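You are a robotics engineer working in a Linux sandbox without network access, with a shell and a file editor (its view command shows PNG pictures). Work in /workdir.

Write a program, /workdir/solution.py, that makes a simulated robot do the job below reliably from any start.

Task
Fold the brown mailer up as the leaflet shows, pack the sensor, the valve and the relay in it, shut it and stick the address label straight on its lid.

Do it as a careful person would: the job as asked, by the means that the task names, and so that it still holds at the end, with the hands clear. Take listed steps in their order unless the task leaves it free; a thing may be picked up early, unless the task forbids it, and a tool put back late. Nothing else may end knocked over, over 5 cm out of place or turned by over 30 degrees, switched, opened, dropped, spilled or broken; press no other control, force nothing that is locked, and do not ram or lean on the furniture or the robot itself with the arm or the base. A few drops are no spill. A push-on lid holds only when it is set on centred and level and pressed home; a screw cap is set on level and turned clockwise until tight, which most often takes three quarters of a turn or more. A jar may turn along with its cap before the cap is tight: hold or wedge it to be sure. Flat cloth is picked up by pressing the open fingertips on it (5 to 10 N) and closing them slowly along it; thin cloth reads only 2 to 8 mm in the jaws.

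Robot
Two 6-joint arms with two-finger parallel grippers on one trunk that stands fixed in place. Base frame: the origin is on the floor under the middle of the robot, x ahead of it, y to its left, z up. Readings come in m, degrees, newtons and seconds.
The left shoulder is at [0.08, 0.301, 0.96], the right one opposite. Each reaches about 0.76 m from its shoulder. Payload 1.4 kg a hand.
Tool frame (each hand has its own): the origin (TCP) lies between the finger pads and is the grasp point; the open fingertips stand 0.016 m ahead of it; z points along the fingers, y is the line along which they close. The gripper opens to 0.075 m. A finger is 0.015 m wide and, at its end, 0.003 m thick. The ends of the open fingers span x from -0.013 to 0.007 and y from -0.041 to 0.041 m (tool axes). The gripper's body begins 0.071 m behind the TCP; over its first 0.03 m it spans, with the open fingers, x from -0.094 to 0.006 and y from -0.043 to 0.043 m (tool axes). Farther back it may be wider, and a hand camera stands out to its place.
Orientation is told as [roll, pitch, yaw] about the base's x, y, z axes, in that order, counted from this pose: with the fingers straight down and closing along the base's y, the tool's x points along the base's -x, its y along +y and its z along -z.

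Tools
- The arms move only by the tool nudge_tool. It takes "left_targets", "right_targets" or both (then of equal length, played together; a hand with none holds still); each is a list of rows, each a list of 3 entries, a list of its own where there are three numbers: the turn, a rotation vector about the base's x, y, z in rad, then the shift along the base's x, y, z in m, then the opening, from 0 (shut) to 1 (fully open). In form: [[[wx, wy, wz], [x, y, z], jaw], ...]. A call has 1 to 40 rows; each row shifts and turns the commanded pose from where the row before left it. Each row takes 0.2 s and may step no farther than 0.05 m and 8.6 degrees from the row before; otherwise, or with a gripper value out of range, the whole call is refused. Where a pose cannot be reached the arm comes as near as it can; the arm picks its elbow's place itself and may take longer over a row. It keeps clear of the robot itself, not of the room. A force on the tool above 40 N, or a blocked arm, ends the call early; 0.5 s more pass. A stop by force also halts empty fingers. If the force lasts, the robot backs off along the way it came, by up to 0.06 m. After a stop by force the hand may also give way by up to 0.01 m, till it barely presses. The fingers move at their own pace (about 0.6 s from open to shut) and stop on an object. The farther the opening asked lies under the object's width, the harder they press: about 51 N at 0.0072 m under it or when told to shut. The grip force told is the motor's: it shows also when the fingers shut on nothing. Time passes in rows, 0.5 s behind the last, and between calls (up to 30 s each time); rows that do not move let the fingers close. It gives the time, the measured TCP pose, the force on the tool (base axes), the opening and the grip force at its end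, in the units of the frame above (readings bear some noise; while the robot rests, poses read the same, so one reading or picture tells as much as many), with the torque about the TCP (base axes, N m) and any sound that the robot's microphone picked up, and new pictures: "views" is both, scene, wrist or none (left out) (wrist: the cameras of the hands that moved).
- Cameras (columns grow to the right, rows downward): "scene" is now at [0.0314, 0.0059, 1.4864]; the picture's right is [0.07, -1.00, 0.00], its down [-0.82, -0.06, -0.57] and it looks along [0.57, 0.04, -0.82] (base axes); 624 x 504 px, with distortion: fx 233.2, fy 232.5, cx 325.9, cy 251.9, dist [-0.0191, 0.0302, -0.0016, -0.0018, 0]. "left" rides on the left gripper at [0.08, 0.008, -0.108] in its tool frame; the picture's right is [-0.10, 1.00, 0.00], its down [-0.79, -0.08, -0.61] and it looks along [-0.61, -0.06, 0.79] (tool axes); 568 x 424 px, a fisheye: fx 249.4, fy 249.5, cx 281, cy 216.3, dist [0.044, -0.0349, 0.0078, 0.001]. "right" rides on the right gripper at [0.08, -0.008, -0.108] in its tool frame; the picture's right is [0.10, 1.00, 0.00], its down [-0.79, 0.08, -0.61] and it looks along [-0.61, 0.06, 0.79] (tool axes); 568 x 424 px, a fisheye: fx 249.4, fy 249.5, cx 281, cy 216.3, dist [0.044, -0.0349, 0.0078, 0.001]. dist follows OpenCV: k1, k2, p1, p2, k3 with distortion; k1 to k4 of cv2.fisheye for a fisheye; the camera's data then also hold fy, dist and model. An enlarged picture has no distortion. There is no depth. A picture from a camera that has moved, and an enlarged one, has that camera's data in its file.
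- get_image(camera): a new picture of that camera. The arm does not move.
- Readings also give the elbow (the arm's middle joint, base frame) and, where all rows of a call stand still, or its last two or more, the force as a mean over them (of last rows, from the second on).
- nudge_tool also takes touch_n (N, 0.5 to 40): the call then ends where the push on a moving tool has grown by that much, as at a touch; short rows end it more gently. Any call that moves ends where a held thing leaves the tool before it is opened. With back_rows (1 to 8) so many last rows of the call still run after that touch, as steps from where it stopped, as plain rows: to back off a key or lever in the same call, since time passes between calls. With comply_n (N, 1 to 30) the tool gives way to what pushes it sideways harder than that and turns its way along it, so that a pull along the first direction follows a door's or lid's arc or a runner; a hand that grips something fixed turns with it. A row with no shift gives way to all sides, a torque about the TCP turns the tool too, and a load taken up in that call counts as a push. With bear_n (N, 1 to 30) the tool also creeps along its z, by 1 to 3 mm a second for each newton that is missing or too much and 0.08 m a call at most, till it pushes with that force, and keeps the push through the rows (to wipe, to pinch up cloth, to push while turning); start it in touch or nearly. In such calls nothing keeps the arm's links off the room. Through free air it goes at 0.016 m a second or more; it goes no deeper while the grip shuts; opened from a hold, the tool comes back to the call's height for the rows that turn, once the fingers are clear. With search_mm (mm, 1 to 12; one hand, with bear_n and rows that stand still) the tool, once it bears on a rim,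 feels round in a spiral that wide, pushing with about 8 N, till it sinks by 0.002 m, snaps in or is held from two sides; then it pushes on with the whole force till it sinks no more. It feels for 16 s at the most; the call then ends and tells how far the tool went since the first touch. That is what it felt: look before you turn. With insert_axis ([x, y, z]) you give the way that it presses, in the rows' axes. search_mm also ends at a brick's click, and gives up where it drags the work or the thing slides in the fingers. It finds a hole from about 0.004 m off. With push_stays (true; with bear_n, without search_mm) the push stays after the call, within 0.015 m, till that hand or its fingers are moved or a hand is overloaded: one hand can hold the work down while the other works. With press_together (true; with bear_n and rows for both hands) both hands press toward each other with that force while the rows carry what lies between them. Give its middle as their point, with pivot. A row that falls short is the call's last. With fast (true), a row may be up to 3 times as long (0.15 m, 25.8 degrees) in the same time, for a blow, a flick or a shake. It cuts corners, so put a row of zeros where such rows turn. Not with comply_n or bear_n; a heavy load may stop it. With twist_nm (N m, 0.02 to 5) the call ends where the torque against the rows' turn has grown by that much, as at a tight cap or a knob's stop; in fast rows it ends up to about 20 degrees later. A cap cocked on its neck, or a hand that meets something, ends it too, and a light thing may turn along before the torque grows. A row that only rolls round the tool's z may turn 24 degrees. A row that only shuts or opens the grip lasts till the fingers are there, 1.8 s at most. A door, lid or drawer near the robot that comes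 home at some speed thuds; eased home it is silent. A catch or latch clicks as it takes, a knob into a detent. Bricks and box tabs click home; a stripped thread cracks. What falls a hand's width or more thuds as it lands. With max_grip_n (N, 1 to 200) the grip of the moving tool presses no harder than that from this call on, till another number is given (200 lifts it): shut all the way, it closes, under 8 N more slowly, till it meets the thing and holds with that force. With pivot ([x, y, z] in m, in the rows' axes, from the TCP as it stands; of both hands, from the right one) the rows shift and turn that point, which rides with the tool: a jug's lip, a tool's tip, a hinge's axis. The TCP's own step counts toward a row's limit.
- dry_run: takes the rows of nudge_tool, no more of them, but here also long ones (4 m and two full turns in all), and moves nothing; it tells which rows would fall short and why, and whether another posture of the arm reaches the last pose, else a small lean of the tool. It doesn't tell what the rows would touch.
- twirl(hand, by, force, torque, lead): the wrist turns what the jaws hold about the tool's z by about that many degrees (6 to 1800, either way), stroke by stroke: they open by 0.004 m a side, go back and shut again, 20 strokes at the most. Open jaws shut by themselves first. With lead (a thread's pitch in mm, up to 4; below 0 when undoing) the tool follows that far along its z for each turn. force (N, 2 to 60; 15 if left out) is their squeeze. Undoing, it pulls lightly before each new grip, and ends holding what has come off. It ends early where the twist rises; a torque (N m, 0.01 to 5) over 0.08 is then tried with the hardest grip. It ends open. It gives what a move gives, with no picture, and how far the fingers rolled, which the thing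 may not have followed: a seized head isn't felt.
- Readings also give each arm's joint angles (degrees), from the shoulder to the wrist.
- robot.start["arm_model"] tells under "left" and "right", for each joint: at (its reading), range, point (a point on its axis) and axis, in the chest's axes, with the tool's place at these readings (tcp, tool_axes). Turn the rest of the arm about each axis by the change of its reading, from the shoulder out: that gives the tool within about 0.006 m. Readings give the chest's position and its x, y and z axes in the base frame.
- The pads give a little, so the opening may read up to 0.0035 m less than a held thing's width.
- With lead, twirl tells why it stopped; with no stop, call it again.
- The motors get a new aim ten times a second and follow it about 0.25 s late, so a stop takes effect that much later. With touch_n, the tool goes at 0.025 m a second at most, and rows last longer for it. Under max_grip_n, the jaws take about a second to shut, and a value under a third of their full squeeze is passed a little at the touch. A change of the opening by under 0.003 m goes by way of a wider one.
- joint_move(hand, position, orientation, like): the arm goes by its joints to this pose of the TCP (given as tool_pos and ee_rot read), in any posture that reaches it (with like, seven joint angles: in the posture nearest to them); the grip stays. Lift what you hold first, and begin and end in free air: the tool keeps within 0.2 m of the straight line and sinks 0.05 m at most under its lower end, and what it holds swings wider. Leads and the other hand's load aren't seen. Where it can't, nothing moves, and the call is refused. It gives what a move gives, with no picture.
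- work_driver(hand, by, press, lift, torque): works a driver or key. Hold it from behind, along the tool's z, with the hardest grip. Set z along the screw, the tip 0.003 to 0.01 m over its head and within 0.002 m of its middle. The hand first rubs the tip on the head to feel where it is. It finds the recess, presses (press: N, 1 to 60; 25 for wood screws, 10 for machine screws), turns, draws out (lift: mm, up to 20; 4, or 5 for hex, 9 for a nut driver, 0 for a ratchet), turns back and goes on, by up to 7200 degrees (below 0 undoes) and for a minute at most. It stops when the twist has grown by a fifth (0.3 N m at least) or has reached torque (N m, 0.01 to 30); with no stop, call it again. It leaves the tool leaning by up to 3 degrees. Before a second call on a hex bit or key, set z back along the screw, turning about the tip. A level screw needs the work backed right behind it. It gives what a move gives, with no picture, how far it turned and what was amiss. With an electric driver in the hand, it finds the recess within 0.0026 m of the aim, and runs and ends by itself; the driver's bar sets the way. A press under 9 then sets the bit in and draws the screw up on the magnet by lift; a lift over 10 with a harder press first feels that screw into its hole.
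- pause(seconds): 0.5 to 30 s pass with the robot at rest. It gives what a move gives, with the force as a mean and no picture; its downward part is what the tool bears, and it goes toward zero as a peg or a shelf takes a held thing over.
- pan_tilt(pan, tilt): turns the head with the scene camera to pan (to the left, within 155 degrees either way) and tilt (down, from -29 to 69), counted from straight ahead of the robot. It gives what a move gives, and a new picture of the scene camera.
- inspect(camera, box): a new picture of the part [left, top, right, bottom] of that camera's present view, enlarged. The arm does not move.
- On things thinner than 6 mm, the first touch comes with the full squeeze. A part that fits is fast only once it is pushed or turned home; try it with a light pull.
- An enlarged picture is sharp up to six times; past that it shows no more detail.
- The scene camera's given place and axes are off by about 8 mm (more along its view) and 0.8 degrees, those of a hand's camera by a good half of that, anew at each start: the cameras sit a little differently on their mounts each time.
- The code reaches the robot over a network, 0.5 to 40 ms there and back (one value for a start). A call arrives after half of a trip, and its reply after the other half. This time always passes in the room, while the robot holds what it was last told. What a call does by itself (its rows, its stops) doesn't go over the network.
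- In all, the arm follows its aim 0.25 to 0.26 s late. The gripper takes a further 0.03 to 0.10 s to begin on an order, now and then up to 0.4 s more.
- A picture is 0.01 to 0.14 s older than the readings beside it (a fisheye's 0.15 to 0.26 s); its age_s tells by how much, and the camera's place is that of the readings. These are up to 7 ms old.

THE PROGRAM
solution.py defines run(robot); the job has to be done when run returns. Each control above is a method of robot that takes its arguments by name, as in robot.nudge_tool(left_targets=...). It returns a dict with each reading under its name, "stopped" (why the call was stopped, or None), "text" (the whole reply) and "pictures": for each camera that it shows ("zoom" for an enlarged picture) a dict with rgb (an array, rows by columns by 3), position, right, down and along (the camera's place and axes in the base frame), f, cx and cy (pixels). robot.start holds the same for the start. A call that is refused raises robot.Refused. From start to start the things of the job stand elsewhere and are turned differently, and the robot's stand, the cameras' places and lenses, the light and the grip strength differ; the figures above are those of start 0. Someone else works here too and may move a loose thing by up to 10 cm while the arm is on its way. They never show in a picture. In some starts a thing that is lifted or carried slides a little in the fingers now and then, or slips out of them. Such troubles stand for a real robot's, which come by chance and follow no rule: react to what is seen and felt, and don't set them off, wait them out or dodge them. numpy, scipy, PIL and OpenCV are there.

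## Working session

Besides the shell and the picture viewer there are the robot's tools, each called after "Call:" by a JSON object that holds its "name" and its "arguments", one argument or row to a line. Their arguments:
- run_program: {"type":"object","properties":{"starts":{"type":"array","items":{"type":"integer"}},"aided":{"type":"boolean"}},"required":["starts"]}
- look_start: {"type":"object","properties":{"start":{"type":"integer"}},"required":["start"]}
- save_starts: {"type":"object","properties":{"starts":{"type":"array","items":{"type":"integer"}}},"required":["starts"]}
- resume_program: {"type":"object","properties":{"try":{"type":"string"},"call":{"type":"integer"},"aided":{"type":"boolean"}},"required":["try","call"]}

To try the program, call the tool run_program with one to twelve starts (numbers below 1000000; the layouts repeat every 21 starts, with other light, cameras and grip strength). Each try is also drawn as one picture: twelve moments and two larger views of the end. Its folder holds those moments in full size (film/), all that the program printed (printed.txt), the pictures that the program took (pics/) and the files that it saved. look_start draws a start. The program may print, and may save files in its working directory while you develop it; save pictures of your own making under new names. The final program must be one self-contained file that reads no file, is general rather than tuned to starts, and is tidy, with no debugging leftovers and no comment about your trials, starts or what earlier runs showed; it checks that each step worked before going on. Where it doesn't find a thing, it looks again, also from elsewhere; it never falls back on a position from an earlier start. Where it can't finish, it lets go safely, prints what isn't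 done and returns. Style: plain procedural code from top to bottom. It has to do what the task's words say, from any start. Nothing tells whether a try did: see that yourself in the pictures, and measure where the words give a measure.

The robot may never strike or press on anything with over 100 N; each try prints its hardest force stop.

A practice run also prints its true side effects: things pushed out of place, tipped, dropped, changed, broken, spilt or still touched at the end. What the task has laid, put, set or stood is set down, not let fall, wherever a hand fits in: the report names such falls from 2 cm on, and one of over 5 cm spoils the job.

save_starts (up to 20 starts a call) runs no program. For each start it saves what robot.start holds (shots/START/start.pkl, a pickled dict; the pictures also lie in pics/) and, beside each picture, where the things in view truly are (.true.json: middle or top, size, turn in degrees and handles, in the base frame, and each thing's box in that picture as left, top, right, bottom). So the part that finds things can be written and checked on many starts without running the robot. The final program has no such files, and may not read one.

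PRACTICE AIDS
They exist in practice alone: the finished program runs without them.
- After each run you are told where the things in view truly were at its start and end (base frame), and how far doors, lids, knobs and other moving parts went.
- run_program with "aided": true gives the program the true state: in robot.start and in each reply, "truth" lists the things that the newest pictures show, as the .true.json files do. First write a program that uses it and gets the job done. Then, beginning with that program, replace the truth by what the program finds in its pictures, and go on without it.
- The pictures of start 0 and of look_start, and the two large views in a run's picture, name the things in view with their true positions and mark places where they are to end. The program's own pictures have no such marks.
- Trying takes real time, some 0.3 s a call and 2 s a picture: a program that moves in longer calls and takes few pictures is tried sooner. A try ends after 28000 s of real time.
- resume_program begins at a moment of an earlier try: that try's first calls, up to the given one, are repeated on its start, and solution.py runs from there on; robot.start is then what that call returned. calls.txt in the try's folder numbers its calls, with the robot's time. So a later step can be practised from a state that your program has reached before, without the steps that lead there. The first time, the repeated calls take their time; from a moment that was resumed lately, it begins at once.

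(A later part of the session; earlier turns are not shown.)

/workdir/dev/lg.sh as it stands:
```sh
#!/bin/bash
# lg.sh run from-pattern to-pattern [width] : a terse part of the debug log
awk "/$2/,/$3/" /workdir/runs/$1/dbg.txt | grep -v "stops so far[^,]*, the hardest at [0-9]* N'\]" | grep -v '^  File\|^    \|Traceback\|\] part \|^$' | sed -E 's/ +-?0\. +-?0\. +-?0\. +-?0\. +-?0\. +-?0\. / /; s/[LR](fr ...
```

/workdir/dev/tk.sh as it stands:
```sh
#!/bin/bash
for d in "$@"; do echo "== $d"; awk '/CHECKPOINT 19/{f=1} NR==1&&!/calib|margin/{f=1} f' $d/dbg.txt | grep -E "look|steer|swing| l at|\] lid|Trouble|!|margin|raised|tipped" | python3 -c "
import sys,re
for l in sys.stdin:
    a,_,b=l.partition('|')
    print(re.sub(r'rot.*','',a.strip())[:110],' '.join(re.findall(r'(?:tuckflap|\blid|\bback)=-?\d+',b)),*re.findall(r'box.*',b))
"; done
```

```bash
cd /workdir; diff scratch/src_066/h_lid.py src/h_lid.py; dev/tk.sh runs/066_start1 runs/066_start3 runs/068_start0 runs/068_start5 2>/dev/null | head -120; ls runs | tail -40
```

```text
6c6
< SQUEEZE = 124  # how far it is bent while the lid comes down; it clears the front wall from 105 degrees on
---
> SQUEEZE = 118  # how far it is bent while the lid comes down; it clears the front wall from 103 degrees on
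144,145c144,145
< def on_corner(lid, tuck, effort=1):
<     """The way with one fingertip on the lid and one on the tuck flap, and the crease between them close to the palm."""
---
> def on_corner(lid, tuck, push=0, slack=0):
>     """The way with the front fingertip on the tuck flap, which pushes toward the lid's hinge, and the other one behind the lid."""
148,150c148,149
<     push = np.interp(tuck, [S['folds']['tuck'], TUCK], [0, 3.5])
<     force = push * T[:3, 2] + (180 - push * (CORNER + 115 * cos(tuck))) / (115 - CORNER) * L[:3, 2] - 0.5 * push * L[:3, 1]
<     return astride((rear + front) / 2, max(lid + tuck / 2 - 90, -50), [6, 0, 16], effort * force, np.linalg.norm(rear - front))
---
>     jaw, inward = min(np.linalg.norm(rear - front) + slack, OPEN), unit(at(L, [25, 124, 0]) - front)
>     return astride(front, lid + tuck / 2 - 90, [6, -jaw / 2, 16], push * (inward - 0.15 * np.cross(X, inward)), jaw) | {'inward': inward}
161,164c160,163
<     lid, tuck = lid_angle() + 2, S['folds']['tuck'] + 8
<     first = on_corner(lid, tuck, 0)
<     travel(left=[shifted(first, [-80, 0, 45], jaw=first['jaw']), shifted(first, [-10, 10, 30])])
<     move(step=10, left=[shifted(first, [0, 4, 4])])
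---
>     lid, rest = lid_angle(), fold('tuck')
>     first = on_corner(lid + 2, rest + 6, slack=4)
>     travel(left=[shifted(first, [-80, 0, 45], jaw=first['jaw']), shifted(first, [-10, 4, 30])])
>     move(step=10, left=[shifted(first, [0, 0, 4])])
167,174c166,172
<     for t in np.linspace(0, 1, 6):
<         now = max(lid, 30 + 14 * t)
<         pinned('left', hold, [on_corner(now, np.interp(t, [0, 0.8, 1], [tuck, SQUEEZE - 4, SQUEEZE]))])
<         debug('steer', miss('left'), S['box'][:3, :3].T @ S['left']['trim'][:3])
<         along = panel('lid', now)[:3, 1]
<         off = S['box'][:3, :3] @ miss('left')
<         S['left']['trim'][:3] -= 0.6 * (t < 0.7) * (off - along * min(off @ along, 0))
<     pinned('left', hold, [on_corner(max(a, lid), SQUEEZE) for a in (52, 58, 64)], 6)
---
>     for angle, tuck in ((36, 74), (40, 88), (42, 100), (43, 109), (44, SQUEEZE), (46, SQUEEZE), (54, SQUEEZE), (63, SQUEEZE)):
>         w = on_corner(max(angle, lid + 4), tuck, 5.5 * (min(tuck, TUCK) - rest) / (TUCK - rest), np.interp(tuck, [74, SQUEEZE], [8, 4]))
>         pinned('left', hold, [w], 6)
>         off = miss('left')
>         S['left']['trim'][:3] -= S['box'][:3, :3] @ (0.4 * off + 0.4 * w['inward'] * (off @ w['inward']))
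>         debug('steer', off, S['box'][:3, :3].T @ S['left']['trim'][:3], 'in %.1f' % (off @ w['inward']), 'gap %.1f %.1f' % (gap('left'), w['jaw']))
>         if PEEK: peek('', 'left')
180a179,193
> def raise_lid(hold):
>     """Pushes a lid that hangs too low back up, by the edge of the tuck flap."""
>     def on_edge(lid, push=0, off=0):
>         edge = at(inv(S['box']) @ panel('tuck', lid), [-25, 299, CARD / 2])
>         return aim(edge - off * Y, [0.6, 0.25, -1], Y, [0, 4, 0], push * (Y + 0.2 * Z), jaw=0)
> 
>     start = lid_angle()
>     travel(left=[shifted(on_edge(start, 0, 14), [-30, 0, 60], jaw=0), on_edge(start, 0, 14)])
>     pinned('left', hold, [on_edge(start, 1)] + [on_edge(a, 2) for a in np.linspace(start - 8, -20, 7)], 10)
>     rep('left', 'raised'); peek('raised', c=(0, 20, 110), half=200)
>     pinned('left', hold, [on_edge(0), on_edge(20, 0, 10), shifted(on_edge(30, 0, 20), -60 * X)], 15)
>     lift(right=0)
>     S['folds']['lid'] = 100 - fold('back')
> 
> 
188,189c201,202
< def see_lid():
<     """Measures from the side how far the lid is shut."""
---
> def view_lid():
>     """Measures from the side how far the lid is shut, and where the box stands for the left hand."""
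191c204
<         return {**S['folds'], 'lid': lid + 90 - fold('back'), 'tuck': 85 if lid > 66 else 48}
---
>         return {**S['folds'], 'lid': lid + 90 - fold('back'), 'tuck': 85 if lid > 66 else 52}
193c206
<     travel(left=[aim([-125, 0, 170], X - Z, Y, jaw=OPEN)], right=[parked('right') | {'jaw': None}])
---
>     travel(left=[aim([-125, 0, 170], X - Z, Y, jaw=OPEN)])
198a212
>     debug('lid', lid_angle(), fold('back'), fold('tuck'))
199a214,218
> 
> 
> def see_lid():
>     travel(right=[parked('right') | {'jaw': None}])
>     view_lid()
== runs/066_start1
[336] steer [ -0.8 -10.   -8. ] [ 2.2 -2.8  0.8] tuckflap=55 lid=37 box[-4. -7.  1.] y1 t0
[337] steer [-0.1 -4.9 -3.2] [2.7 3.8 4.6] tuckflap=66 lid=40 box[-4. -7.  1.] y1 t0
[338] steer [-1.5 -4.2 -4.2] [2.7 6.8 6.5] tuckflap=84 lid=44 box[-4. -7.  1.] y1 t0
[339] steer [-1.6 -7.  -5.1] [3.6 9.6 8.6] tuckflap=95 lid=50 box[-4. -7.  1.] y1 t0
[340] steer [ -1.1 -10.2  -8.2] [ 4.5 13.8 11.7] tuckflap=104 lid=59 box[-4. -7.  1.] y1 t0
[341] steer [-1.6 -4.2 -9.3] [ 4.5 13.8 11.7] tuckflap=115 lid=63 box[-4. -7.  1.] y1 t0
[342]  l at [ 22.8 -21.   78.2] miss [ -2.2   0.9 -10.8]  
[343] swing tuckflap=114 lid=82 box[-4. -7.  1.] y1 t0
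[344]  l at [ 20.  -20.8  69.4] miss [ -5.   -9.1 -14.6]  
[346] pressed l at [ 26.8 -13.9  64.8] miss [ 1.8 -0.2 -3.7]  
[351] lid 88.0 lid=98 tuckflap=81 back=84 box[-4. -7.  1.] y1 t0
[353] look left [-3.9 -1.4 -0.1] [ 0.1 -0.2  2.2 -0.9 -0.   0.1] 0.88 lid=98 tuckflap=81 back=84 box[-4. -7.  1.] y1 t0
[355] look  [3.6 2.1 0.1] {} 0.8  box[ 0. -6.  1.] y1 t0
[370] look  [-0.  -0.1 -0. ] {} 0.82 lid=98 back=84 tuckflap=81 box[-3. -8.  1.] y1 t0
[376] look left [-2.2 -1.9  0.1] [ 0.4 -0.6  1.2 -0.7 -0.1  0.7] 0.92 lid=98 tuckflap=81 back=84 box[-3. -8.  1.] y1 t0
[398] lid 88.0 lid=98 tuckflap=81 back=84 box[-1. -6.  1.] y0 t0
[400] look left [-1.6 -0.5 -0.5] [ 0.  -0.1  1.9 -0.9  0.   0.1] 0.87 lid=98 tuckflap=81 back=84 box[-1. -6.  1.] y0 t0
[402] look  [4.1 2.5 0.1] {} 0.78 lid=98 box[ 1. -5.  1.] y1 t0
== runs/066_start3
== runs/068_start0
[336] lid 22.0 lid=24 box[8. 0. 1.] y-0 t0
[338] look left [ 3.3  2.7 -0.5] [-0.2  0.2 -0.8  0.1  0.2 -0.1] 0.63 lid=24 box[8. 0. 1.] y-0 t0
[338] lid 23.536748521389114 90.6022562642404 53.346568315928 lid=24 box[ 5. -3.  1.] y0 t0
[343] steer [-0.3 -1.1 -1.5] [1.5 4.3 2.6] in 0.0 gap 74.8 74.3 tuckflap=71 lid=39 box[ 4. -3.  1.] y0 t0
[344] steer [-0.9  1.7 -2.3] [1.8 2.7 4. ] in 2.6 gap 67.2 67.1 tuckflap=89 lid=44 box[ 4. -3.  1.] y0 t0
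[345] steer [-1.6  0.8 -1. ] [2.5 2.  4.6] in 1.2 gap 60.5 60.1 tuckflap=98 lid=47 box[ 4. -3.  1.] y0 t0
[346] steer [-1.3  0.6 -1.5] [3.  1.3 5.5] in 1.2 gap 54.7 54.5 tuckflap=108 lid=50 box[ 4. -3.  1.] y0 t0
[347] steer [-1.6  0.1 -0.6] [3.7 1.1 5.8] in 0.4 gap 48.9 48.6 tuckflap=115 lid=52 box[ 4. -3.  1.] y0 t0
[348] steer [-1.6  3.5  2. ] [ 4.3 -1.2  5.4] in 2.5 gap 48.9 48.6 tuckflap=118 lid=53 box[ 4. -3.  1.] y0 t0
[349] steer [-0.9  5.2  2.1] [ 4.7 -5.   5. ] in 4.5 gap 48.9 48.6 tuckflap=120 lid=60 box[ 4. -3.  1.] y0 t0
[350] steer [-0.4  7.5  5.9] [  4.8 -10.7   2.9] in 6.8 gap 48.7 48.6 tuckflap=121 lid=62 box[ 4. -3.  1.] y0 t0
[350]  l at [ 24.6 -35.   84.5] miss [-0.4  7.5  5.9]  
[351] swing tuckflap=121 lid=62 box[ 4. -3.  1.] y0 t0
[352]  l at [ 20.8 -21.5  70.2] miss [ -4.2  -9.9 -13.8]  
[354] pressed l at [ 27.1 -18.6  66.4] miss [ 2.1 -4.9 -2.1]  
[360] lid 91.0 lid=96 tuckflap=84 back=87 box[ 4. -3.  1.] y0 t0
[362] look left [-1.5  5.2  0.6] [-0.3 -0.1 -0.6  0.2  0.4 -0.4] 0.76 lid=96 tuckflap=84 back=87 box[ 4. -3.  1.] y0 t0
[362] lid 87.31311663792656 88.11768148046198 84.9958939426843 lid=96 tuckflap=84 back=87 box[ 5. -8.  1.] y-0 t0
[364] look  [-2.  -7.2 -0. ] {} 0.75  box[ 5. -8.  1.] y-0 t0
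[379] look  [ 0.  -0.3 -0. ] {} 0.74 lid=96 back=87 tuckflap=84 box[ 7. -1.  1.] y-0 t0
[385] look left [-0.2  2.7 -0.5] [-0.7 -0.1  0.1 -0.2  0.4 -0.4] 0.81 lid=96 tuckflap=84 back=87 box[ 7. -0.  1.] y-0 t0
[408] lid 88.0 lid=97 tuckflap=82 back=86 box[ 7. -4.  1.] y0 t0
[410] look left [ 0.  -0.7  0.5] [ 1.   0.1 -4.3 -0.7  2.2 -1.2] 0.88 lid=97 tuckflap=82 back=86 box[ 7. -4.  1.] y0 t0
[410] lid 87.2455394812149 87.29172340911397 84.99371368724252 lid=97 tuckflap=82 back=86 box[ 7. -3.  1.] y-0 t0
[412] look  [-0.3 -2.  -0.5] {} 0.74 lid=97 tuckflap=82 box[ 7. -3.  1.] y-0 t0
== runs/068_start5
[372] lid 25.0 lid=21 box[0. 0. 1.] y1 t0
[374] look left [ 2.5 -0.7  0.1] [ 1.1  4.   5.6 -0.8 -1.4  0.9] 0.77 lid=21 box[0. 0. 1.] y1 t0
[374] lid 21.032805162409517 88.05978265791967 54.74675205845912 lid=21 box[-2.  1.  1.] y1 t0
[379] steer [-0.9 -0.7  0.9] [4.1 2.  1.8] in -1.1 gap 74.8 74.3 tuckflap=71 lid=36 box[-2.  1.  1.] y1 t0
[380] steer [-1.3  2.3 -0.9] [4.6 0.3 2.7] in 2.5 gap 67.1 67.1 tuckflap=92 lid=40 box[-2.  1.  1.] y-0 t0
[381] steer [-2.4  2.1 -0.3] [ 5.5 -1.3  3.1] in 2.0 gap 60.6 60.1 tuckflap=103 lid=43 box[-2.  1.  1.] y-0 t0
[382] steer [-3.3  1.  -0.6] [ 6.8 -2.1  3.6] in 1.2 gap 54.6 54.5 tuckflap=111 lid=45 box[-2.  1.  1.] y-0 t0
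[383] steer [-2.3  2.   0.1] [ 7.8 -3.6  3.9] in 1.7 gap 49.1 48.6 tuckflap=120 lid=46 box[-2.  1.  1.] y-0 t0
[384] steer [-1.2  6.2  2.9] [ 8.2 -7.7  3.4] in 4.5 gap 49.0 48.6 tuckflap=122 lid=45 box[-2.  1.  1.] y-0 t0
[385] steer [0.2 8.3 5.2] [  8.1 -13.6   2. ] in 6.7 gap 49.0 48.6 tuckflap=122 lid=44 box[-2.  1.  1.] y-0 t0
[386] steer [ 0.9  8.5 10.4] [  7.8 -19.9  -1.8] in 7.4 gap 49.0 48.6 tuckflap=124 lid=50 box[-2.  1.  1.] y-0 t0
[386]  l at [ 25.9 -34.   89. ] miss [ 0.9  8.5 10.4]  
[387] swing tuckflap=124 lid=50 box[-2.  1.  1.] y-0 t0
[388]  l at [ 33.4  37.3 138.2] miss [ 8.4 49.  54.2]  
[390] pressed l at [ 34.8  39.  135. ] miss [ 9.8 52.8 66.5]  
! 392 ['stopped in row 12 (left hand): the held thing left the tool; the commanded pose is now the measured on 
[397] lid 28.0 tuckflap=70 lid=19 back=84 box[-26. -39.   1.] y-9 t0
[399] look left [-0.  -1.1 -1.7] [ 0.1 -0.  -0.3 -0.  -0.   0.4] 0.27 tuckflap=70 lid=19 back=84 box[-26. -39.   1.] y-9 t0
look('left', 6, dict(back=3, lid=5, tuck=6)) 
File "solution.py", line 815, in look 
require(share > 0.4 or not needed, 'the mailer does not look as it should') 
<run_path>.Failed: the mailer does not look as it should 
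Trouble: the mailer does not look as it should 
[402] look  [-26.5 -39.1  -9.7] {'lid': 13} 0.71  box[-26. -39.   1.] y-9 t0
[406] lid 16.0 tuckflap=70 lid=19 back=84 box[1. 1. 1.] y1 t0
[408] look left [ 0.8 -2.6  0.2] [ 0.2  0.   0.8 -0.2 -0.2  0.1] 0.7 tuckflap=70 lid=19 back=84 box[1. 1. 1.] y1 t0
[408] lid 12.589129542000734 86.24864819662972 52.009182126080255 tuckflap=70 lid=19 back=84 box[-0.  3.  1.] y0 t0
[410] look  [-0.7  3.1 -0.3] {} 0.55  box[-0.  3.  1.] y0 t0
! 415 ["right hand out of reach, approached as far as the arm can: row 3 (row 3: the arm would meet the robot' 
! 416 ["right hand out of reach, approached as far as the arm can: row 1 (row 1: the arm would meet the robot' 
! 417 ["right hand out of reach, approached as far as the arm can: row 1 (row 1: the arm would meet the robot' 
! 418 ["right hand out of reach, approached as far as the arm can: row 1 (row 1: the arm would meet the robot' 
Trouble: a hand cannot get to its place 
! 419 ["right hand out of reach, approached as far as the arm can: row 1 (row 1: the arm would meet the robot' 
! 420 ["right hand out of reach, approached as far as the arm can: row 1 (row 1: the arm would meet the robot' 
! 421 ["right hand out of reach, approached as far as the arm can: row 1 (row 1: the arm would meet the robot' 
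! 422 ["right hand out of reach, approached as far as the arm can: row 1 (row 1: the arm would meet the robot' 
! 423 ["right hand out of reach, approached as far as the arm can: row 1 (row 1: the arm would meet the robot' 
[426] look  [-5.3  1.4 -0.2] {'lid': 16} 0.74  box[-5.  2.  1.] y1 t0
[430] lid 16.0 tuckflap=70 lid=19 back=84 box[0. 1. 1.] y1 t0
[432] look left [ 0.8 -2.6  0.3] [ 0.2  0.   0.8 -0.1 -0.1  0.1] 0.68 tuckflap=70 lid=19 back=84 box[0. 1. 1.] y1 t0
[432] lid 13.051780530005317 85.74323757209547 51.99770775884389 tuckflap=70 lid=19 back=84 box[-1.  3.  1.] y1 t0
[434] look  [-0.7  3.3 -0.3] {} 0.73  box[-1.  3.  1.] y1 t0
! 439 ["right hand out of reach, approached as far as the arm can: row 4 (row 4: the arm would meet the robot' 
! 440 ["right hand out of reach, approached as far as the arm can: row 1 (row 1: the arm would meet the robot' 
! 441 ["right hand out of reach, approached as far as the arm can: row 1 (row 1: the arm would meet the robot' 
! 442 ["right hand out of reach, approached as far as the arm can: row 1 (row 1: the arm would meet the robot' 
Trouble: a hand cannot get to its place 
! 443 ["right hand out of reach, approached as far as the arm can: row 1 (row 1: the arm would meet the robot' 
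! 444 ["right hand out of reach, approached as far as the arm can: row 1 (row 1: the arm would meet the robot' 
! 445 ["right hand out of reach, approached as far as the arm can: row 1 (row 1: the arm would meet the robot' 
! 446 ["right hand out of reach, approached as far as the arm can: row 1 (row 1: the arm would meet the robot' 
064_start5
064_start6
064_start7
065_start10
065_start13
065_start15
065_start16
065_start17
065_start18
065_start19
065_start2
065_start3
065_start4
065_start6
065_start8
066_start0
066_start1
066_start11
066_start13
066_start15
066_start17
066_start19
066_start2
066_start4
066_start5
066_start7
066_start9
067_start0
068_start0
068_start23
068_start24
068_start27
068_start29
068_start31
068_start32
068_start33
068_start35
068_start37
068_start39
068_start5
```

```bash
cd /workdir; for r in runs/066_start{0,2,4,5,7,9,11,13,15,17,19}; do dev/tk.sh $r | awk '/==|steer|swing| l at/' | head -11 | sed -E 's/ +/ /g; s/box.*//' | cut -c1-100; done
```

```text
== runs/066_start0
[370] steer [-2.3 -4.5 -8.7] [-0.1 3.3 0.9] tuckflap=56 lid=40 
[371] steer [-2.1 -5.7 -8.3] [1.3 7.6 3.4] tuckflap=61 lid=45 
[372] steer [-2.6 -5.4 -8. ] [ 2.6 12.3 6.4] tuckflap=73 lid=50 
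[373] steer [-3. -7.5 -9.1] [ 4.2 16.7 9.6] tuckflap=85 lid=56 
[374] steer [-2.2 -9.4 -9.5] [ 5.9 22.1 13.9] tuckflap=98 lid=62 
[375] steer [ -2.3 -8.7 -11.3] [ 5.9 22.1 13.9] tuckflap=89 lid=71 
[376] l at [ 26.8 -32.2 85.5] miss [ 1.8 -10.3 -3.5] 
[377] swing tuckflap=69 lid=84 
[378] l at [ 26.4 -10. 81.9] miss [ 1.4 1.7 -2.1] 
[380] pressed l at [31.8 -5.4 73.9] miss [6.8 8.3 5.4] 
== runs/066_start2
[390] steer [ 0.5 -5.9 -6.3] [5.4 0.8 3.3] tuckflap=59 lid=34 
[391] steer [-1.2 -4.9 -4.1] [5.1 5.1 5.7] tuckflap=69 lid=38 
[392] steer [-1.9 -4.8 -4.6] [5.8 8.3 7.8] tuckflap=85 lid=41 
[393] steer [-2.9 -5.8 -7.1] [ 6.9 11.5 10.1] tuckflap=101 lid=47 
[394] steer [-2.8 -7.2 -9.5] [ 8.6 15.7 13.4] tuckflap=115 lid=54 
[395] steer [-2.7 -6.6 -9.7] [ 8.6 15.7 13.4] tuckflap=117 lid=58 
[396] l at [ 22.6 -22. 77.8] miss [ -2.4 -0.1 -11.3] 
[397] swing tuckflap=118 lid=80 
[398] l at [ 22.9 -16.5 73.3] miss [ -2.1 -4.8 -10.7] 
[400] pressed l at [ 25.9 -14.2 63.8] miss [ 0.9 -0.4 -4.7] 
== runs/066_start4
[453] steer [-1.1 -6.3 -5.5] [2.7 2.1 2.2] tuckflap=53 lid=37 
[454] steer [-3.5 -6.9 -5.7] [3.4 6.4 4.7] tuckflap=61 lid=42 
[455] steer [-3.6 -5. -5.9] [ 5.5 10.9 7.6] tuckflap=77 lid=47 
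[456] steer [-3.6 -6.8 -7.9] [ 7.6 14.5 10.2] tuckflap=89 lid=53 
[457] steer [ -2.5 -8.9 -10.1] [ 9.8 19.3 14. ] tuckflap=104 lid=59 
[458] steer [ -1.8 -9.1 -11. ] [ 9.8 19.3 14. ] tuckflap=108 lid=64 
[459] l at [ 24.7 -22.7 76.8] miss [ -0.3 -0.9 -12.3] 
[460] swing tuckflap=103 lid=85 
[461] l at [27.4 -9.8 84.9] miss [2.4 1.9 0.9] 
[463] pressed l at [30.8 -4.8 75.2] miss [5.8 8.9 6.7] 
== runs/066_start5
== runs/066_start7
[358] steer [ -1.4 -7.5 -10.6] [-0.8 2.7 1.2] tuckflap=57 lid=38 
[359] steer [-0.7 -5.3 -5.4] [0. 8.8 4.7] tuckflap=64 lid=41 
[360] steer [-2.2 -4.5 -6.6] [ 0.4 12.5 7.1] tuckflap=82 lid=46 
[361] steer [-2.4 -6. -7.8] [ 1.7 16.2 9.7] tuckflap=97 lid=52 
[362] steer [ -2.4 -7.2 -11.3] [ 3.2 20.7 13.3] tuckflap=105 lid=63 
[363] steer [ -2.9 -2.7 -11. ] [ 3.2 20.7 13.3] tuckflap=119 lid=63 
[364] l at [ 22. -19.8 76.5] miss [ -3. 2. -12.6] 
[365] swing tuckflap=120 lid=84 back=84 
[366] l at [ 20.2 -20.1 68.7] miss [ -4.8 -8.4 -15.3] 
[368] pressed l at [ 28.8 -14.1 65.9] miss [ 3.8 -0.3 -2.5] 
== runs/066_start9
[393] steer [-1.4 -6.3 -9. ] [0. 0. 0.] tuckflap=57 lid=37 
[394] steer [-0.7 -5.3 -6.4] [0.8 5.2 3. ] tuckflap=65 lid=42 
[395] steer [-1.9 -3.5 -5.8] [1.3 9.2 5.6] tuckflap=83 lid=45 
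[396] steer [-1.7 -5.4 -6.6] [ 2.4 12.2 7.7] tuckflap=96 lid=51 
[397] steer [-1.5 -6. -9.7] [ 3.4 16.1 10.8] tuckflap=104 lid=63 
[398] steer [ -2. -2. -11.4] [ 3.4 16.1 10.8] tuckflap=118 lid=64 
[399] l at [ 22.8 -19.3 78.2] miss [ -2.2 2.6 -10.8] 
[400] swing tuckflap=117 lid=82 
[401] l at [ 20.6 -17.1 70. ] miss [ -4.4 -5.4 -14. ] 
[403] pressed l at [ 26.1 -11.8 65.4] miss [ 1.1 2. -3. ] 
== runs/066_start11
[385] steer [-1.8 -6.7 -7.8] [ 0.7 -3. 0.9] tuckflap=59 lid=36 
[386] steer [-2.7 -8. -6.9] [1.8 2. 3.8] tuckflap=65 lid=42 
[387] steer [-3.6 -6.5 -7.5] [3.4 7.3 7.2] tuckflap=82 lid=46 
[388] steer [-4.4 -6.8 -9.7] [ 5.6 12. 10.5] tuckflap=98 lid=52 
[389] steer [ -3.7 -8.2 -11.5] [ 8.2 17.3 14.8] tuckflap=110 lid=60 
[390] steer [ -3.1 -4.6 -11. ] [ 8.2 17.3 14.8] tuckflap=114 lid=65 
[391] l at [ 21.4 -22.2 74.3] miss [ -3.6 -0.3 -14.8] 
[392] swing tuckflap=113 lid=86 back=84 
[393] l at [ 17.9 -21.6 68.3] miss [ -7.1 -10. -15.7] 
[395] pressed l at [ 25. -17.1 64.6] miss [-0. -3.4 -3.8] 
== runs/066_start13
[405] steer [ -2.9 -7.8 -10.5] [3.3 0.8 1. ] tuckflap=55 lid=38 
[406] steer [-2.3 -6.4 -8.9] [5. 7. 4.6] tuckflap=66 lid=43 
[407] steer [-3.1 -5.2 -7.6] [ 6.4 12.2 7.9] tuckflap=82 lid=46 
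[408] steer [ -3.6 -7.8 -11.4] [ 8.3 16.4 10.9] tuckflap=96 lid=53 
[409] steer [ -2.8 -9. -12.5] [10.4 22.6 15.9] tuckflap=109 lid=60 
[410] steer [ -2. -5.6 -13. ] [10.4 22.6 15.9] tuckflap=112 lid=66 
[411] l at [ 22.9 -23. 72.3] miss [ -2.1 -1.1 -16.8] 
[412] swing tuckflap=110 lid=87 back=84 
[413] l at [ 19.3 -19.9 68.5] miss [ -5.7 -8.3 -15.5] 
[415] pressed l at [ 26.6 -16.7 64.5] miss [ 1.6 -3. -4. ] 
== runs/066_start15
[400] steer [-2.8 -7.7 -8.6] [3.4 3. 1.2] tuckflap=59 lid=37 
[401] steer [-2.8 -7.9 -8.6] [5.1 8.7 4.5] tuckflap=68 lid=42 
[402] steer [-3.2 -5.3 -9.5] [ 6.8 14.4 8.2] tuckflap=88 lid=46 
[403] steer [ -4.3 -7.6 -13.3] [ 8.7 19.2 11.6] tuckflap=100 lid=53 
[404] steer [ -3.1 -3. -14.7] [11.3 25.9 16.9] tuckflap=115 lid=63 
[405] steer [ -2.8 2.4 -14.3] [11.3 25.9 16.9] tuckflap=127 lid=63 
[406] l at [ 22.1 -13.7 74.9] miss [ -2.9 8.2 -14.2] 
[407] swing tuckflap=127 lid=82 back=84 
[408] l at [ 21.1 -21.1 67.7] miss [ -3.9 -9.4 -16.3] 
[410] pressed l at [ 26.6 -20.3 63.2] miss [ 1.6 -6.6 -5.3] 
== runs/066_start17
[387] steer [-4.9 -6.9 -8.6] [ 2. 2.2 -0. ] tuckflap=56 lid=38 
[388] steer [-3.4 -7. -8.9] [4.9 7.5 3.1] tuckflap=64 lid=44 
[389] steer [-3.7 -6.1 -8.8] [ 7. 12.9 6.6] tuckflap=78 lid=49 
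[390] steer [ -4.1 -8.2 -12.4] [ 9.2 17.8 10.1] tuckflap=92 lid=56 
[391] steer [ -2.6 -10. -14.4] [11.7 24.5 15.3] tuckflap=108 lid=62 
[392] steer [ -2.7 -6.1 -14.2] [11.7 24.5 15.3] tuckflap=107 lid=71 
[393] l at [ 23.5 -23.1 71.8] miss [ -1.5 -1.2 -17.2] 
[394] swing tuckflap=103 lid=89 
[395] l at [ 17.7 -20.4 68.4] miss [ -7.3 -8.8 -15.6] 
[397] pressed l at [ 25.6 -17. 64.4] miss [ 0.6 -3.3 -4.1] 
== runs/066_start19
[380] steer [-3.2 -7.2 -8.6] [ 3.8 -0. 2.4] tuckflap=56 lid=37 
[381] steer [-2.4 -6.5 -8.1] [5.8 5.4 5.5] tuckflap=67 lid=41 
[382] steer [-2.8 -4.9 -6.7] [ 7.2 10.4 8.7] tuckflap=82 lid=45 
[383] steer [ -3.9 -6.6 -10.1] [ 8.9 14.2 11.5] tuckflap=96 lid=52 
[384] steer [ -2.8 -9.1 -10.7] [11.2 19.6 15.7] tuckflap=108 lid=57 
[385] steer [-1.5 8.5 -5.2] [11.2 19.6 15.7] tuckflap=128 lid=53 
[386] l at [23.1 -7.8 85.6] miss [-1.9 14.1 -3.4] 
[387] swing tuckflap=131 lid=71 
[388] l at [ 19.6 -22.7 66.8] miss [ -5.4 -11. -17.2] 
[390] pressed l at [ 27.3 -17.8 63.3] miss [ 2.3 -4. -5.2] 
```

```bash
cd /workdir; for r in 35 39 32; do echo == $r; dev/lg.sh 068_start$r 'Trouble: the lid' 'steer' 200 | sed -E 's/[LR](walltop|inner)=[0-9]+ //g' | head -24; done; grep -h "tipped" runs/06[68]_*/dbg.txt | cut -c1-100 | head -40
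```

```text
== 35
Trouble: the lid does not stay shut
[436] look [ 0.1 -0. -0. ] {'lid': 48} 0.8 | Rlidwing=91 Llidwing=89 box[-1. 1. 1.] y-1 t0
[440] lid 49.0 | Llidwing=89 tuckflap=55 lid=53 front=91 back=86 box[-1. 1. 1.] y-1 t0
[442] look left [-0.6 1.5 -0.3] [-0.1 -0. 0.1 -0.1 0.1 -0. ] 0.92 | Llidwing=89 tuckflap=55 lid=53 front=91 back=86 box[-1. 1. 1.] y-1 t0
[442] lid 48.86798246160512 86.32541757701568 53.54705239526025 | Llidwing=89 tuckflap=55 lid=53 front=91 back=86 box[-0. -1. 1.] y-0 t0
[444] look [ 0.5 -1.4 0.3] {} 0.81 | Rlidwing=91 Llidwing=89 box[-0. -1. 1.] y-0 t0
[451] raised l at [-28.6 77.2 228.8] miss [-3.6 7.9 4.3] rot [ 2.2 -0.6 0.6] F [-1.5 -3.4 -1. ] gap 0.3 grip 35
[452] raised | tuckflap=54 Rlidwing=91 lid=-16 Llidwing=89 front=91 box[-1. 1. 1.] y-1 t0
[456] look [-0.1 -0.3 0. ] {'lid': -2, 'tuck': 53} 0.72 | Rlidwing=91 Llidwing=89 box[-1. 1. 1.] y-1 t0
[466] pinch l at [-37.1 60.6 207.5] miss [0.9 2.9 2.2] rot [ 0.7 -0.3 0.2] F [-2.1 -2.5 0.1] gap 2.1 grip 50
[467] turned -32 l at [-38.9 95.6 167.4] miss [-0.9 6.3 -0.1] rot [-0.4 -0.3 0.5] F [-0.3 -1.3 2.7] gap 2.1 grip 50
[468] turned | tuckflap=116 Llidwing=89 lid=-27 front=91 Rlidwing=91 box[-0. 1. 1.] y-1 t0
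[472] tipped l at [-63.8 -34. 106. ] miss [ -5.8 -23.3 -27.5] rot [-8.4 2. -1.3] F [-0.5 0.5 1.9] gap 0.0 grip 38
[476] look [ 3.5 6.7 -4.7] {'back': 79, 'lid': 12, 'tuck': 57} 0.82 | Rlidwing=91 Llidwing=91 box[3. 8. 1.] y-5 t0
[484] lid 10.0 | Rlidwing=91 Llidwing=91 front=91 back=84 box[-0. 2. 1.] y-0 t0
[486] look left [-0.3 1.5 -0.2] [-0.1 -0. 0.2 -0.1 0.1 -0.1] 0.8 | Rlidwing=91 Llidwing=91 front=91 back=84 box[-0. 2. 1.] y-0 t0
[486] lid 4.47110666220415 78.19470400884993 50.59168288607065 | Rlidwing=91 Llidwing=91 front=91 back=84 box[-0. -0. 1.] y0 t0
 margin 487 left -41 0 [ 16. 78. 14. 131. 22. -76.]
 margin 488 left -19 0 [ 24. 80. 14. 110. 18. -56.]
 margin 489 left -19 0 [ 24. 80. 14. 110. 18. -56.]
 margin 490 left -19 0 [ 24. 80. 14. 110. 18. -56.]
 margin 491 left -19 0 [ 24. 80. 14. 110. 18. -56.]
[492] steer [12.1 51.9 28.2] [ 6.8 -44.1 19.6] in 24.6 gap 75.0 74.3 | tuckflap=85 lid=-8 Llidwing=91 Rlidwing=91 front=91 box[ 8. 15. 19.] y-12 t11
Trouble: the lid does not stay shut
== 39
Trouble: the lid does not stay shut
[398] look [-0. -0.1 0. ] {'lid': 52} 0.85 | Rlidwing=92 Llidwing=89 box[ 8. -2. 1.] y-0 t0
[402] lid 49.0 | Llidwing=89 tuckflap=53 lid=52 front=90 back=88 box[ 8. -2. 1.] y-0 t0
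[404] look left [ 0.8 1.5 -0.2] [-0.1 0. -0.5 0.2 0.1 -0.1] 0.9 | Llidwing=89 tuckflap=53 lid=52 front=90 back=88 box[ 8. -2. 1.] y-0 t0
[404] lid 49.87435713574547 88.01623222735913 51.366690656203424 | Llidwing=89 tuckflap=53 lid=52 front=90 back=88 box[ 7. -3. 1.] y-0 t0
[406] look [-0.7 -1.5 0.2] {} 0.85 | Rlidwing=92 Llidwing=89 box[ 7. -3. 1.] y-0 t0
[413] raised l at [-27.6 78.7 228.1] miss [-2.6 9.3 2.4] rot [2. 0.3 0.8] F [-1.6 -3.6 -0.2] gap 0.0 grip 38
[414] raised | tuckflap=56 Rlidwing=92 lid=-17 Llidwing=89 front=90 box[ 8. -2. 1.] y-0 t0
[418] look [-0.1 0.1 -0. ] {'lid': -4, 'tuck': 53} 0.73 | Rlidwing=92 Llidwing=89 box[ 7. -2. 1.] y-0 t0
[428] pinch l at [-36.2 58.8 207.5] miss [1.8 1. 2.1] rot [ 0.7 -0.2 0. ] F [ 0.2 1.3 -1.1] gap 1.9 grip 50
[429] turned -32 l at [-38.3 92.7 169.6] miss [-0.3 5.4 1.9] rot [0. 0. 1.1] F [ 0.3 -0.7 3.3] gap 1.9 grip 50
[430] turned | tuckflap=113 Llidwing=89 lid=-23 Rlidwing=92 front=90 box[ 7. -2. 1.] y-0 t0
[434] tipped l at [-65. -31. 100.5] miss [ -7. -20.3 -33. ] rot [-7.6 4. -0.4] F [-0.4 0.9 1.5] gap 0.1 grip 37
[438] look [ 7.5 12.9 -8.4] {'back': 82, 'lid': 23, 'tuck': 57} 0.79 | Rlidwing=92 Llidwing=77 box[15. 11. 1.] y-9 t0
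[446] lid 16.0 | Rlidwing=92 Llidwing=77 front=90 lid=16 box[ 8. -1. 1.] y-1 t0
[448] look left [-0.4 1. 0.1] [-0.1 -0. -0.5 -0. 0.2 -0.1] 0.79 | Rlidwing=92 Llidwing=77 front=90 lid=16 box[ 8. -1. 1.] y-1 t0
[448] lid 14.633291705690837 83.49658842567895 51.950038851986285 | Rlidwing=92 Llidwing=77 front=90 lid=16 box[ 8. -2. 1.] y-1 t0
 margin 449 left -23 0 [ 17. 74. 14. 115. 22. -65.]
 margin 450 left -5 0 [ 25. 77. 14. 89. 20. -42.]
 margin 451 left -5 0 [ 25. 77. 14. 89. 20. -42.]
 margin 452 left -5 0 [ 25. 77. 14. 89. 20. -42.]
 margin 453 left -5 0 [ 25. 77. 14. 89. 20. -42.]
[454] steer [-7.9 -9.9 20.5] [-2.7 -5.5 9.7] in -20.2 gap 75.2 74.3 | tuckflap=66 Rlidwing=92 lid=24 front=90 Llidwing=78 box[ 8. -2. 1.] y-1 t0
== 32
[356] tipped l at [-57.3 -20.  120.2] miss [  0.7  -9.3 -13.3] rot [-3.6  1.2  0.3] F [0.2 2.6 2.3] 
[322] tipped l at [-61.1 -17.  118.8] miss [ -3.1  -6.3 -14.7] rot [-3.6  1.1  0.2] F [-1.3  1.1  3.
[370] tipped l at [-60.8 -18.  119. ] miss [ -2.8  -7.3 -14.5] rot [-3.3  0.9 -0. ] F [-1.2  0.4  3.
[390] tipped l at [-63.1 -19.1 116.3] miss [ -5.1  -8.4 -17.2] rot [-2.9  2.  -1.5] F [-1.5  1.7  2.
[386] tipped l at [-61.8 -19.3 118.6] miss [ -3.8  -8.5 -14.9] rot [-3.3  1.4  0.6] F [-2.3  1.   2.
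[374] tipped l at [-65.1 -16.8 117.9] miss [ -7.1  -6.1 -15.6] rot [-3.3  2.   0.5] F [0.4 3.3 1.1] 
[366] tipped l at [-64.  -17.5 119.3] miss [ -6.   -6.8 -14.2] rot [-3.   1.7  0.2] F [-1.7  1.   2.
[376] tipped l at [-61.5 -21.3 118.2] miss [ -3.5 -10.6 -15.3] rot [-4.2  0.6 -0.3] F [-0.7  0.3  2.
[439] tipped l at [-59.8 -21.1 121.6] miss [ -1.8 -10.4 -11.8] rot [-3.   0.7 -0.8] F [0.4 1.9 2.1] 
[345] tipped l at [-57.8 -22.9 115.8] miss [  0.2 -12.2 -17.7] rot [-4.5  1.  -0.5] F [-1.5  1.4  2.
[381] tipped l at [-58.7 -19.6 118. ] miss [ -0.7  -8.8 -15.5] rot [-4.5  1.3 -0.2] F [-1.4  1.1  1.
[324] tipped l at [-57.6 -21.4 119.7] miss [  0.4 -10.7 -13.8] rot [-3.5  1.   0.1] F [0.4 1.6 2.3] 
[431] tipped l at [-60.5 -19.  114.3] miss [ -2.5  -8.3 -19.2] rot [-4.8  1.  -0.5] F [-2.4 -0.1  3.
[396] tipped l at [-60.9 -19.4 120.2] miss [ -2.9  -8.7 -13.3] rot [-4.4  1.1 -0.4] F [-2.3  1.8  2.
[363] tipped l at [-60.9 -22.1 116.7] miss [ -2.9 -11.3 -16.8] rot [-4.   1.6 -0.1] F [0.4 0.5 3.1] 
[360] tipped l at [-62.4 -19.8 118.6] miss [ -4.4  -9.  -14.9] rot [-3.8  1.6 -0.1] F [-1.9  0.1  3.
[366] tipped l at [-61.2   9.6 163.9] miss [-3.2 20.3 30.4] rot [ 5.4 -3.8  4. ] F [-4.2  4.5  8.3] 
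[394] tipped l at [-62.1 -20.7 121. ] miss [ -4.1  -9.9 -12.5] rot [-3.8  1.1 -0.3] F [-1.   1.4  2.
[472] tipped l at [-63.8 -34.  106. ] miss [ -5.8 -23.3 -27.5] rot [-8.4  2.  -1.3] F [-0.5  0.5  1.
[359] tipped l at [-61.5 -22.3 116.5] miss [ -3.5 -11.6 -17. ] rot [-3.5  1.  -0.8] F [-1.   1.3  2.
[354] tipped l at [-59.4 -18.4 120.4] miss [ -1.4  -7.7 -13.1] rot [-3.6  1.7 -0.6] F [0.6 1.5 2.9] 
[434] tipped l at [-65.  -31.  100.5] miss [ -7.  -20.3 -33. ] rot [-7.6  4.  -0.4] F [-0.4  0.9  1.
[360] tipped l at [-61.  -22.3 121.4] miss [ -3.  -11.6 -12.1] rot [-4.2  1.1 -0.6] F [-1.6  0.3  3.
```

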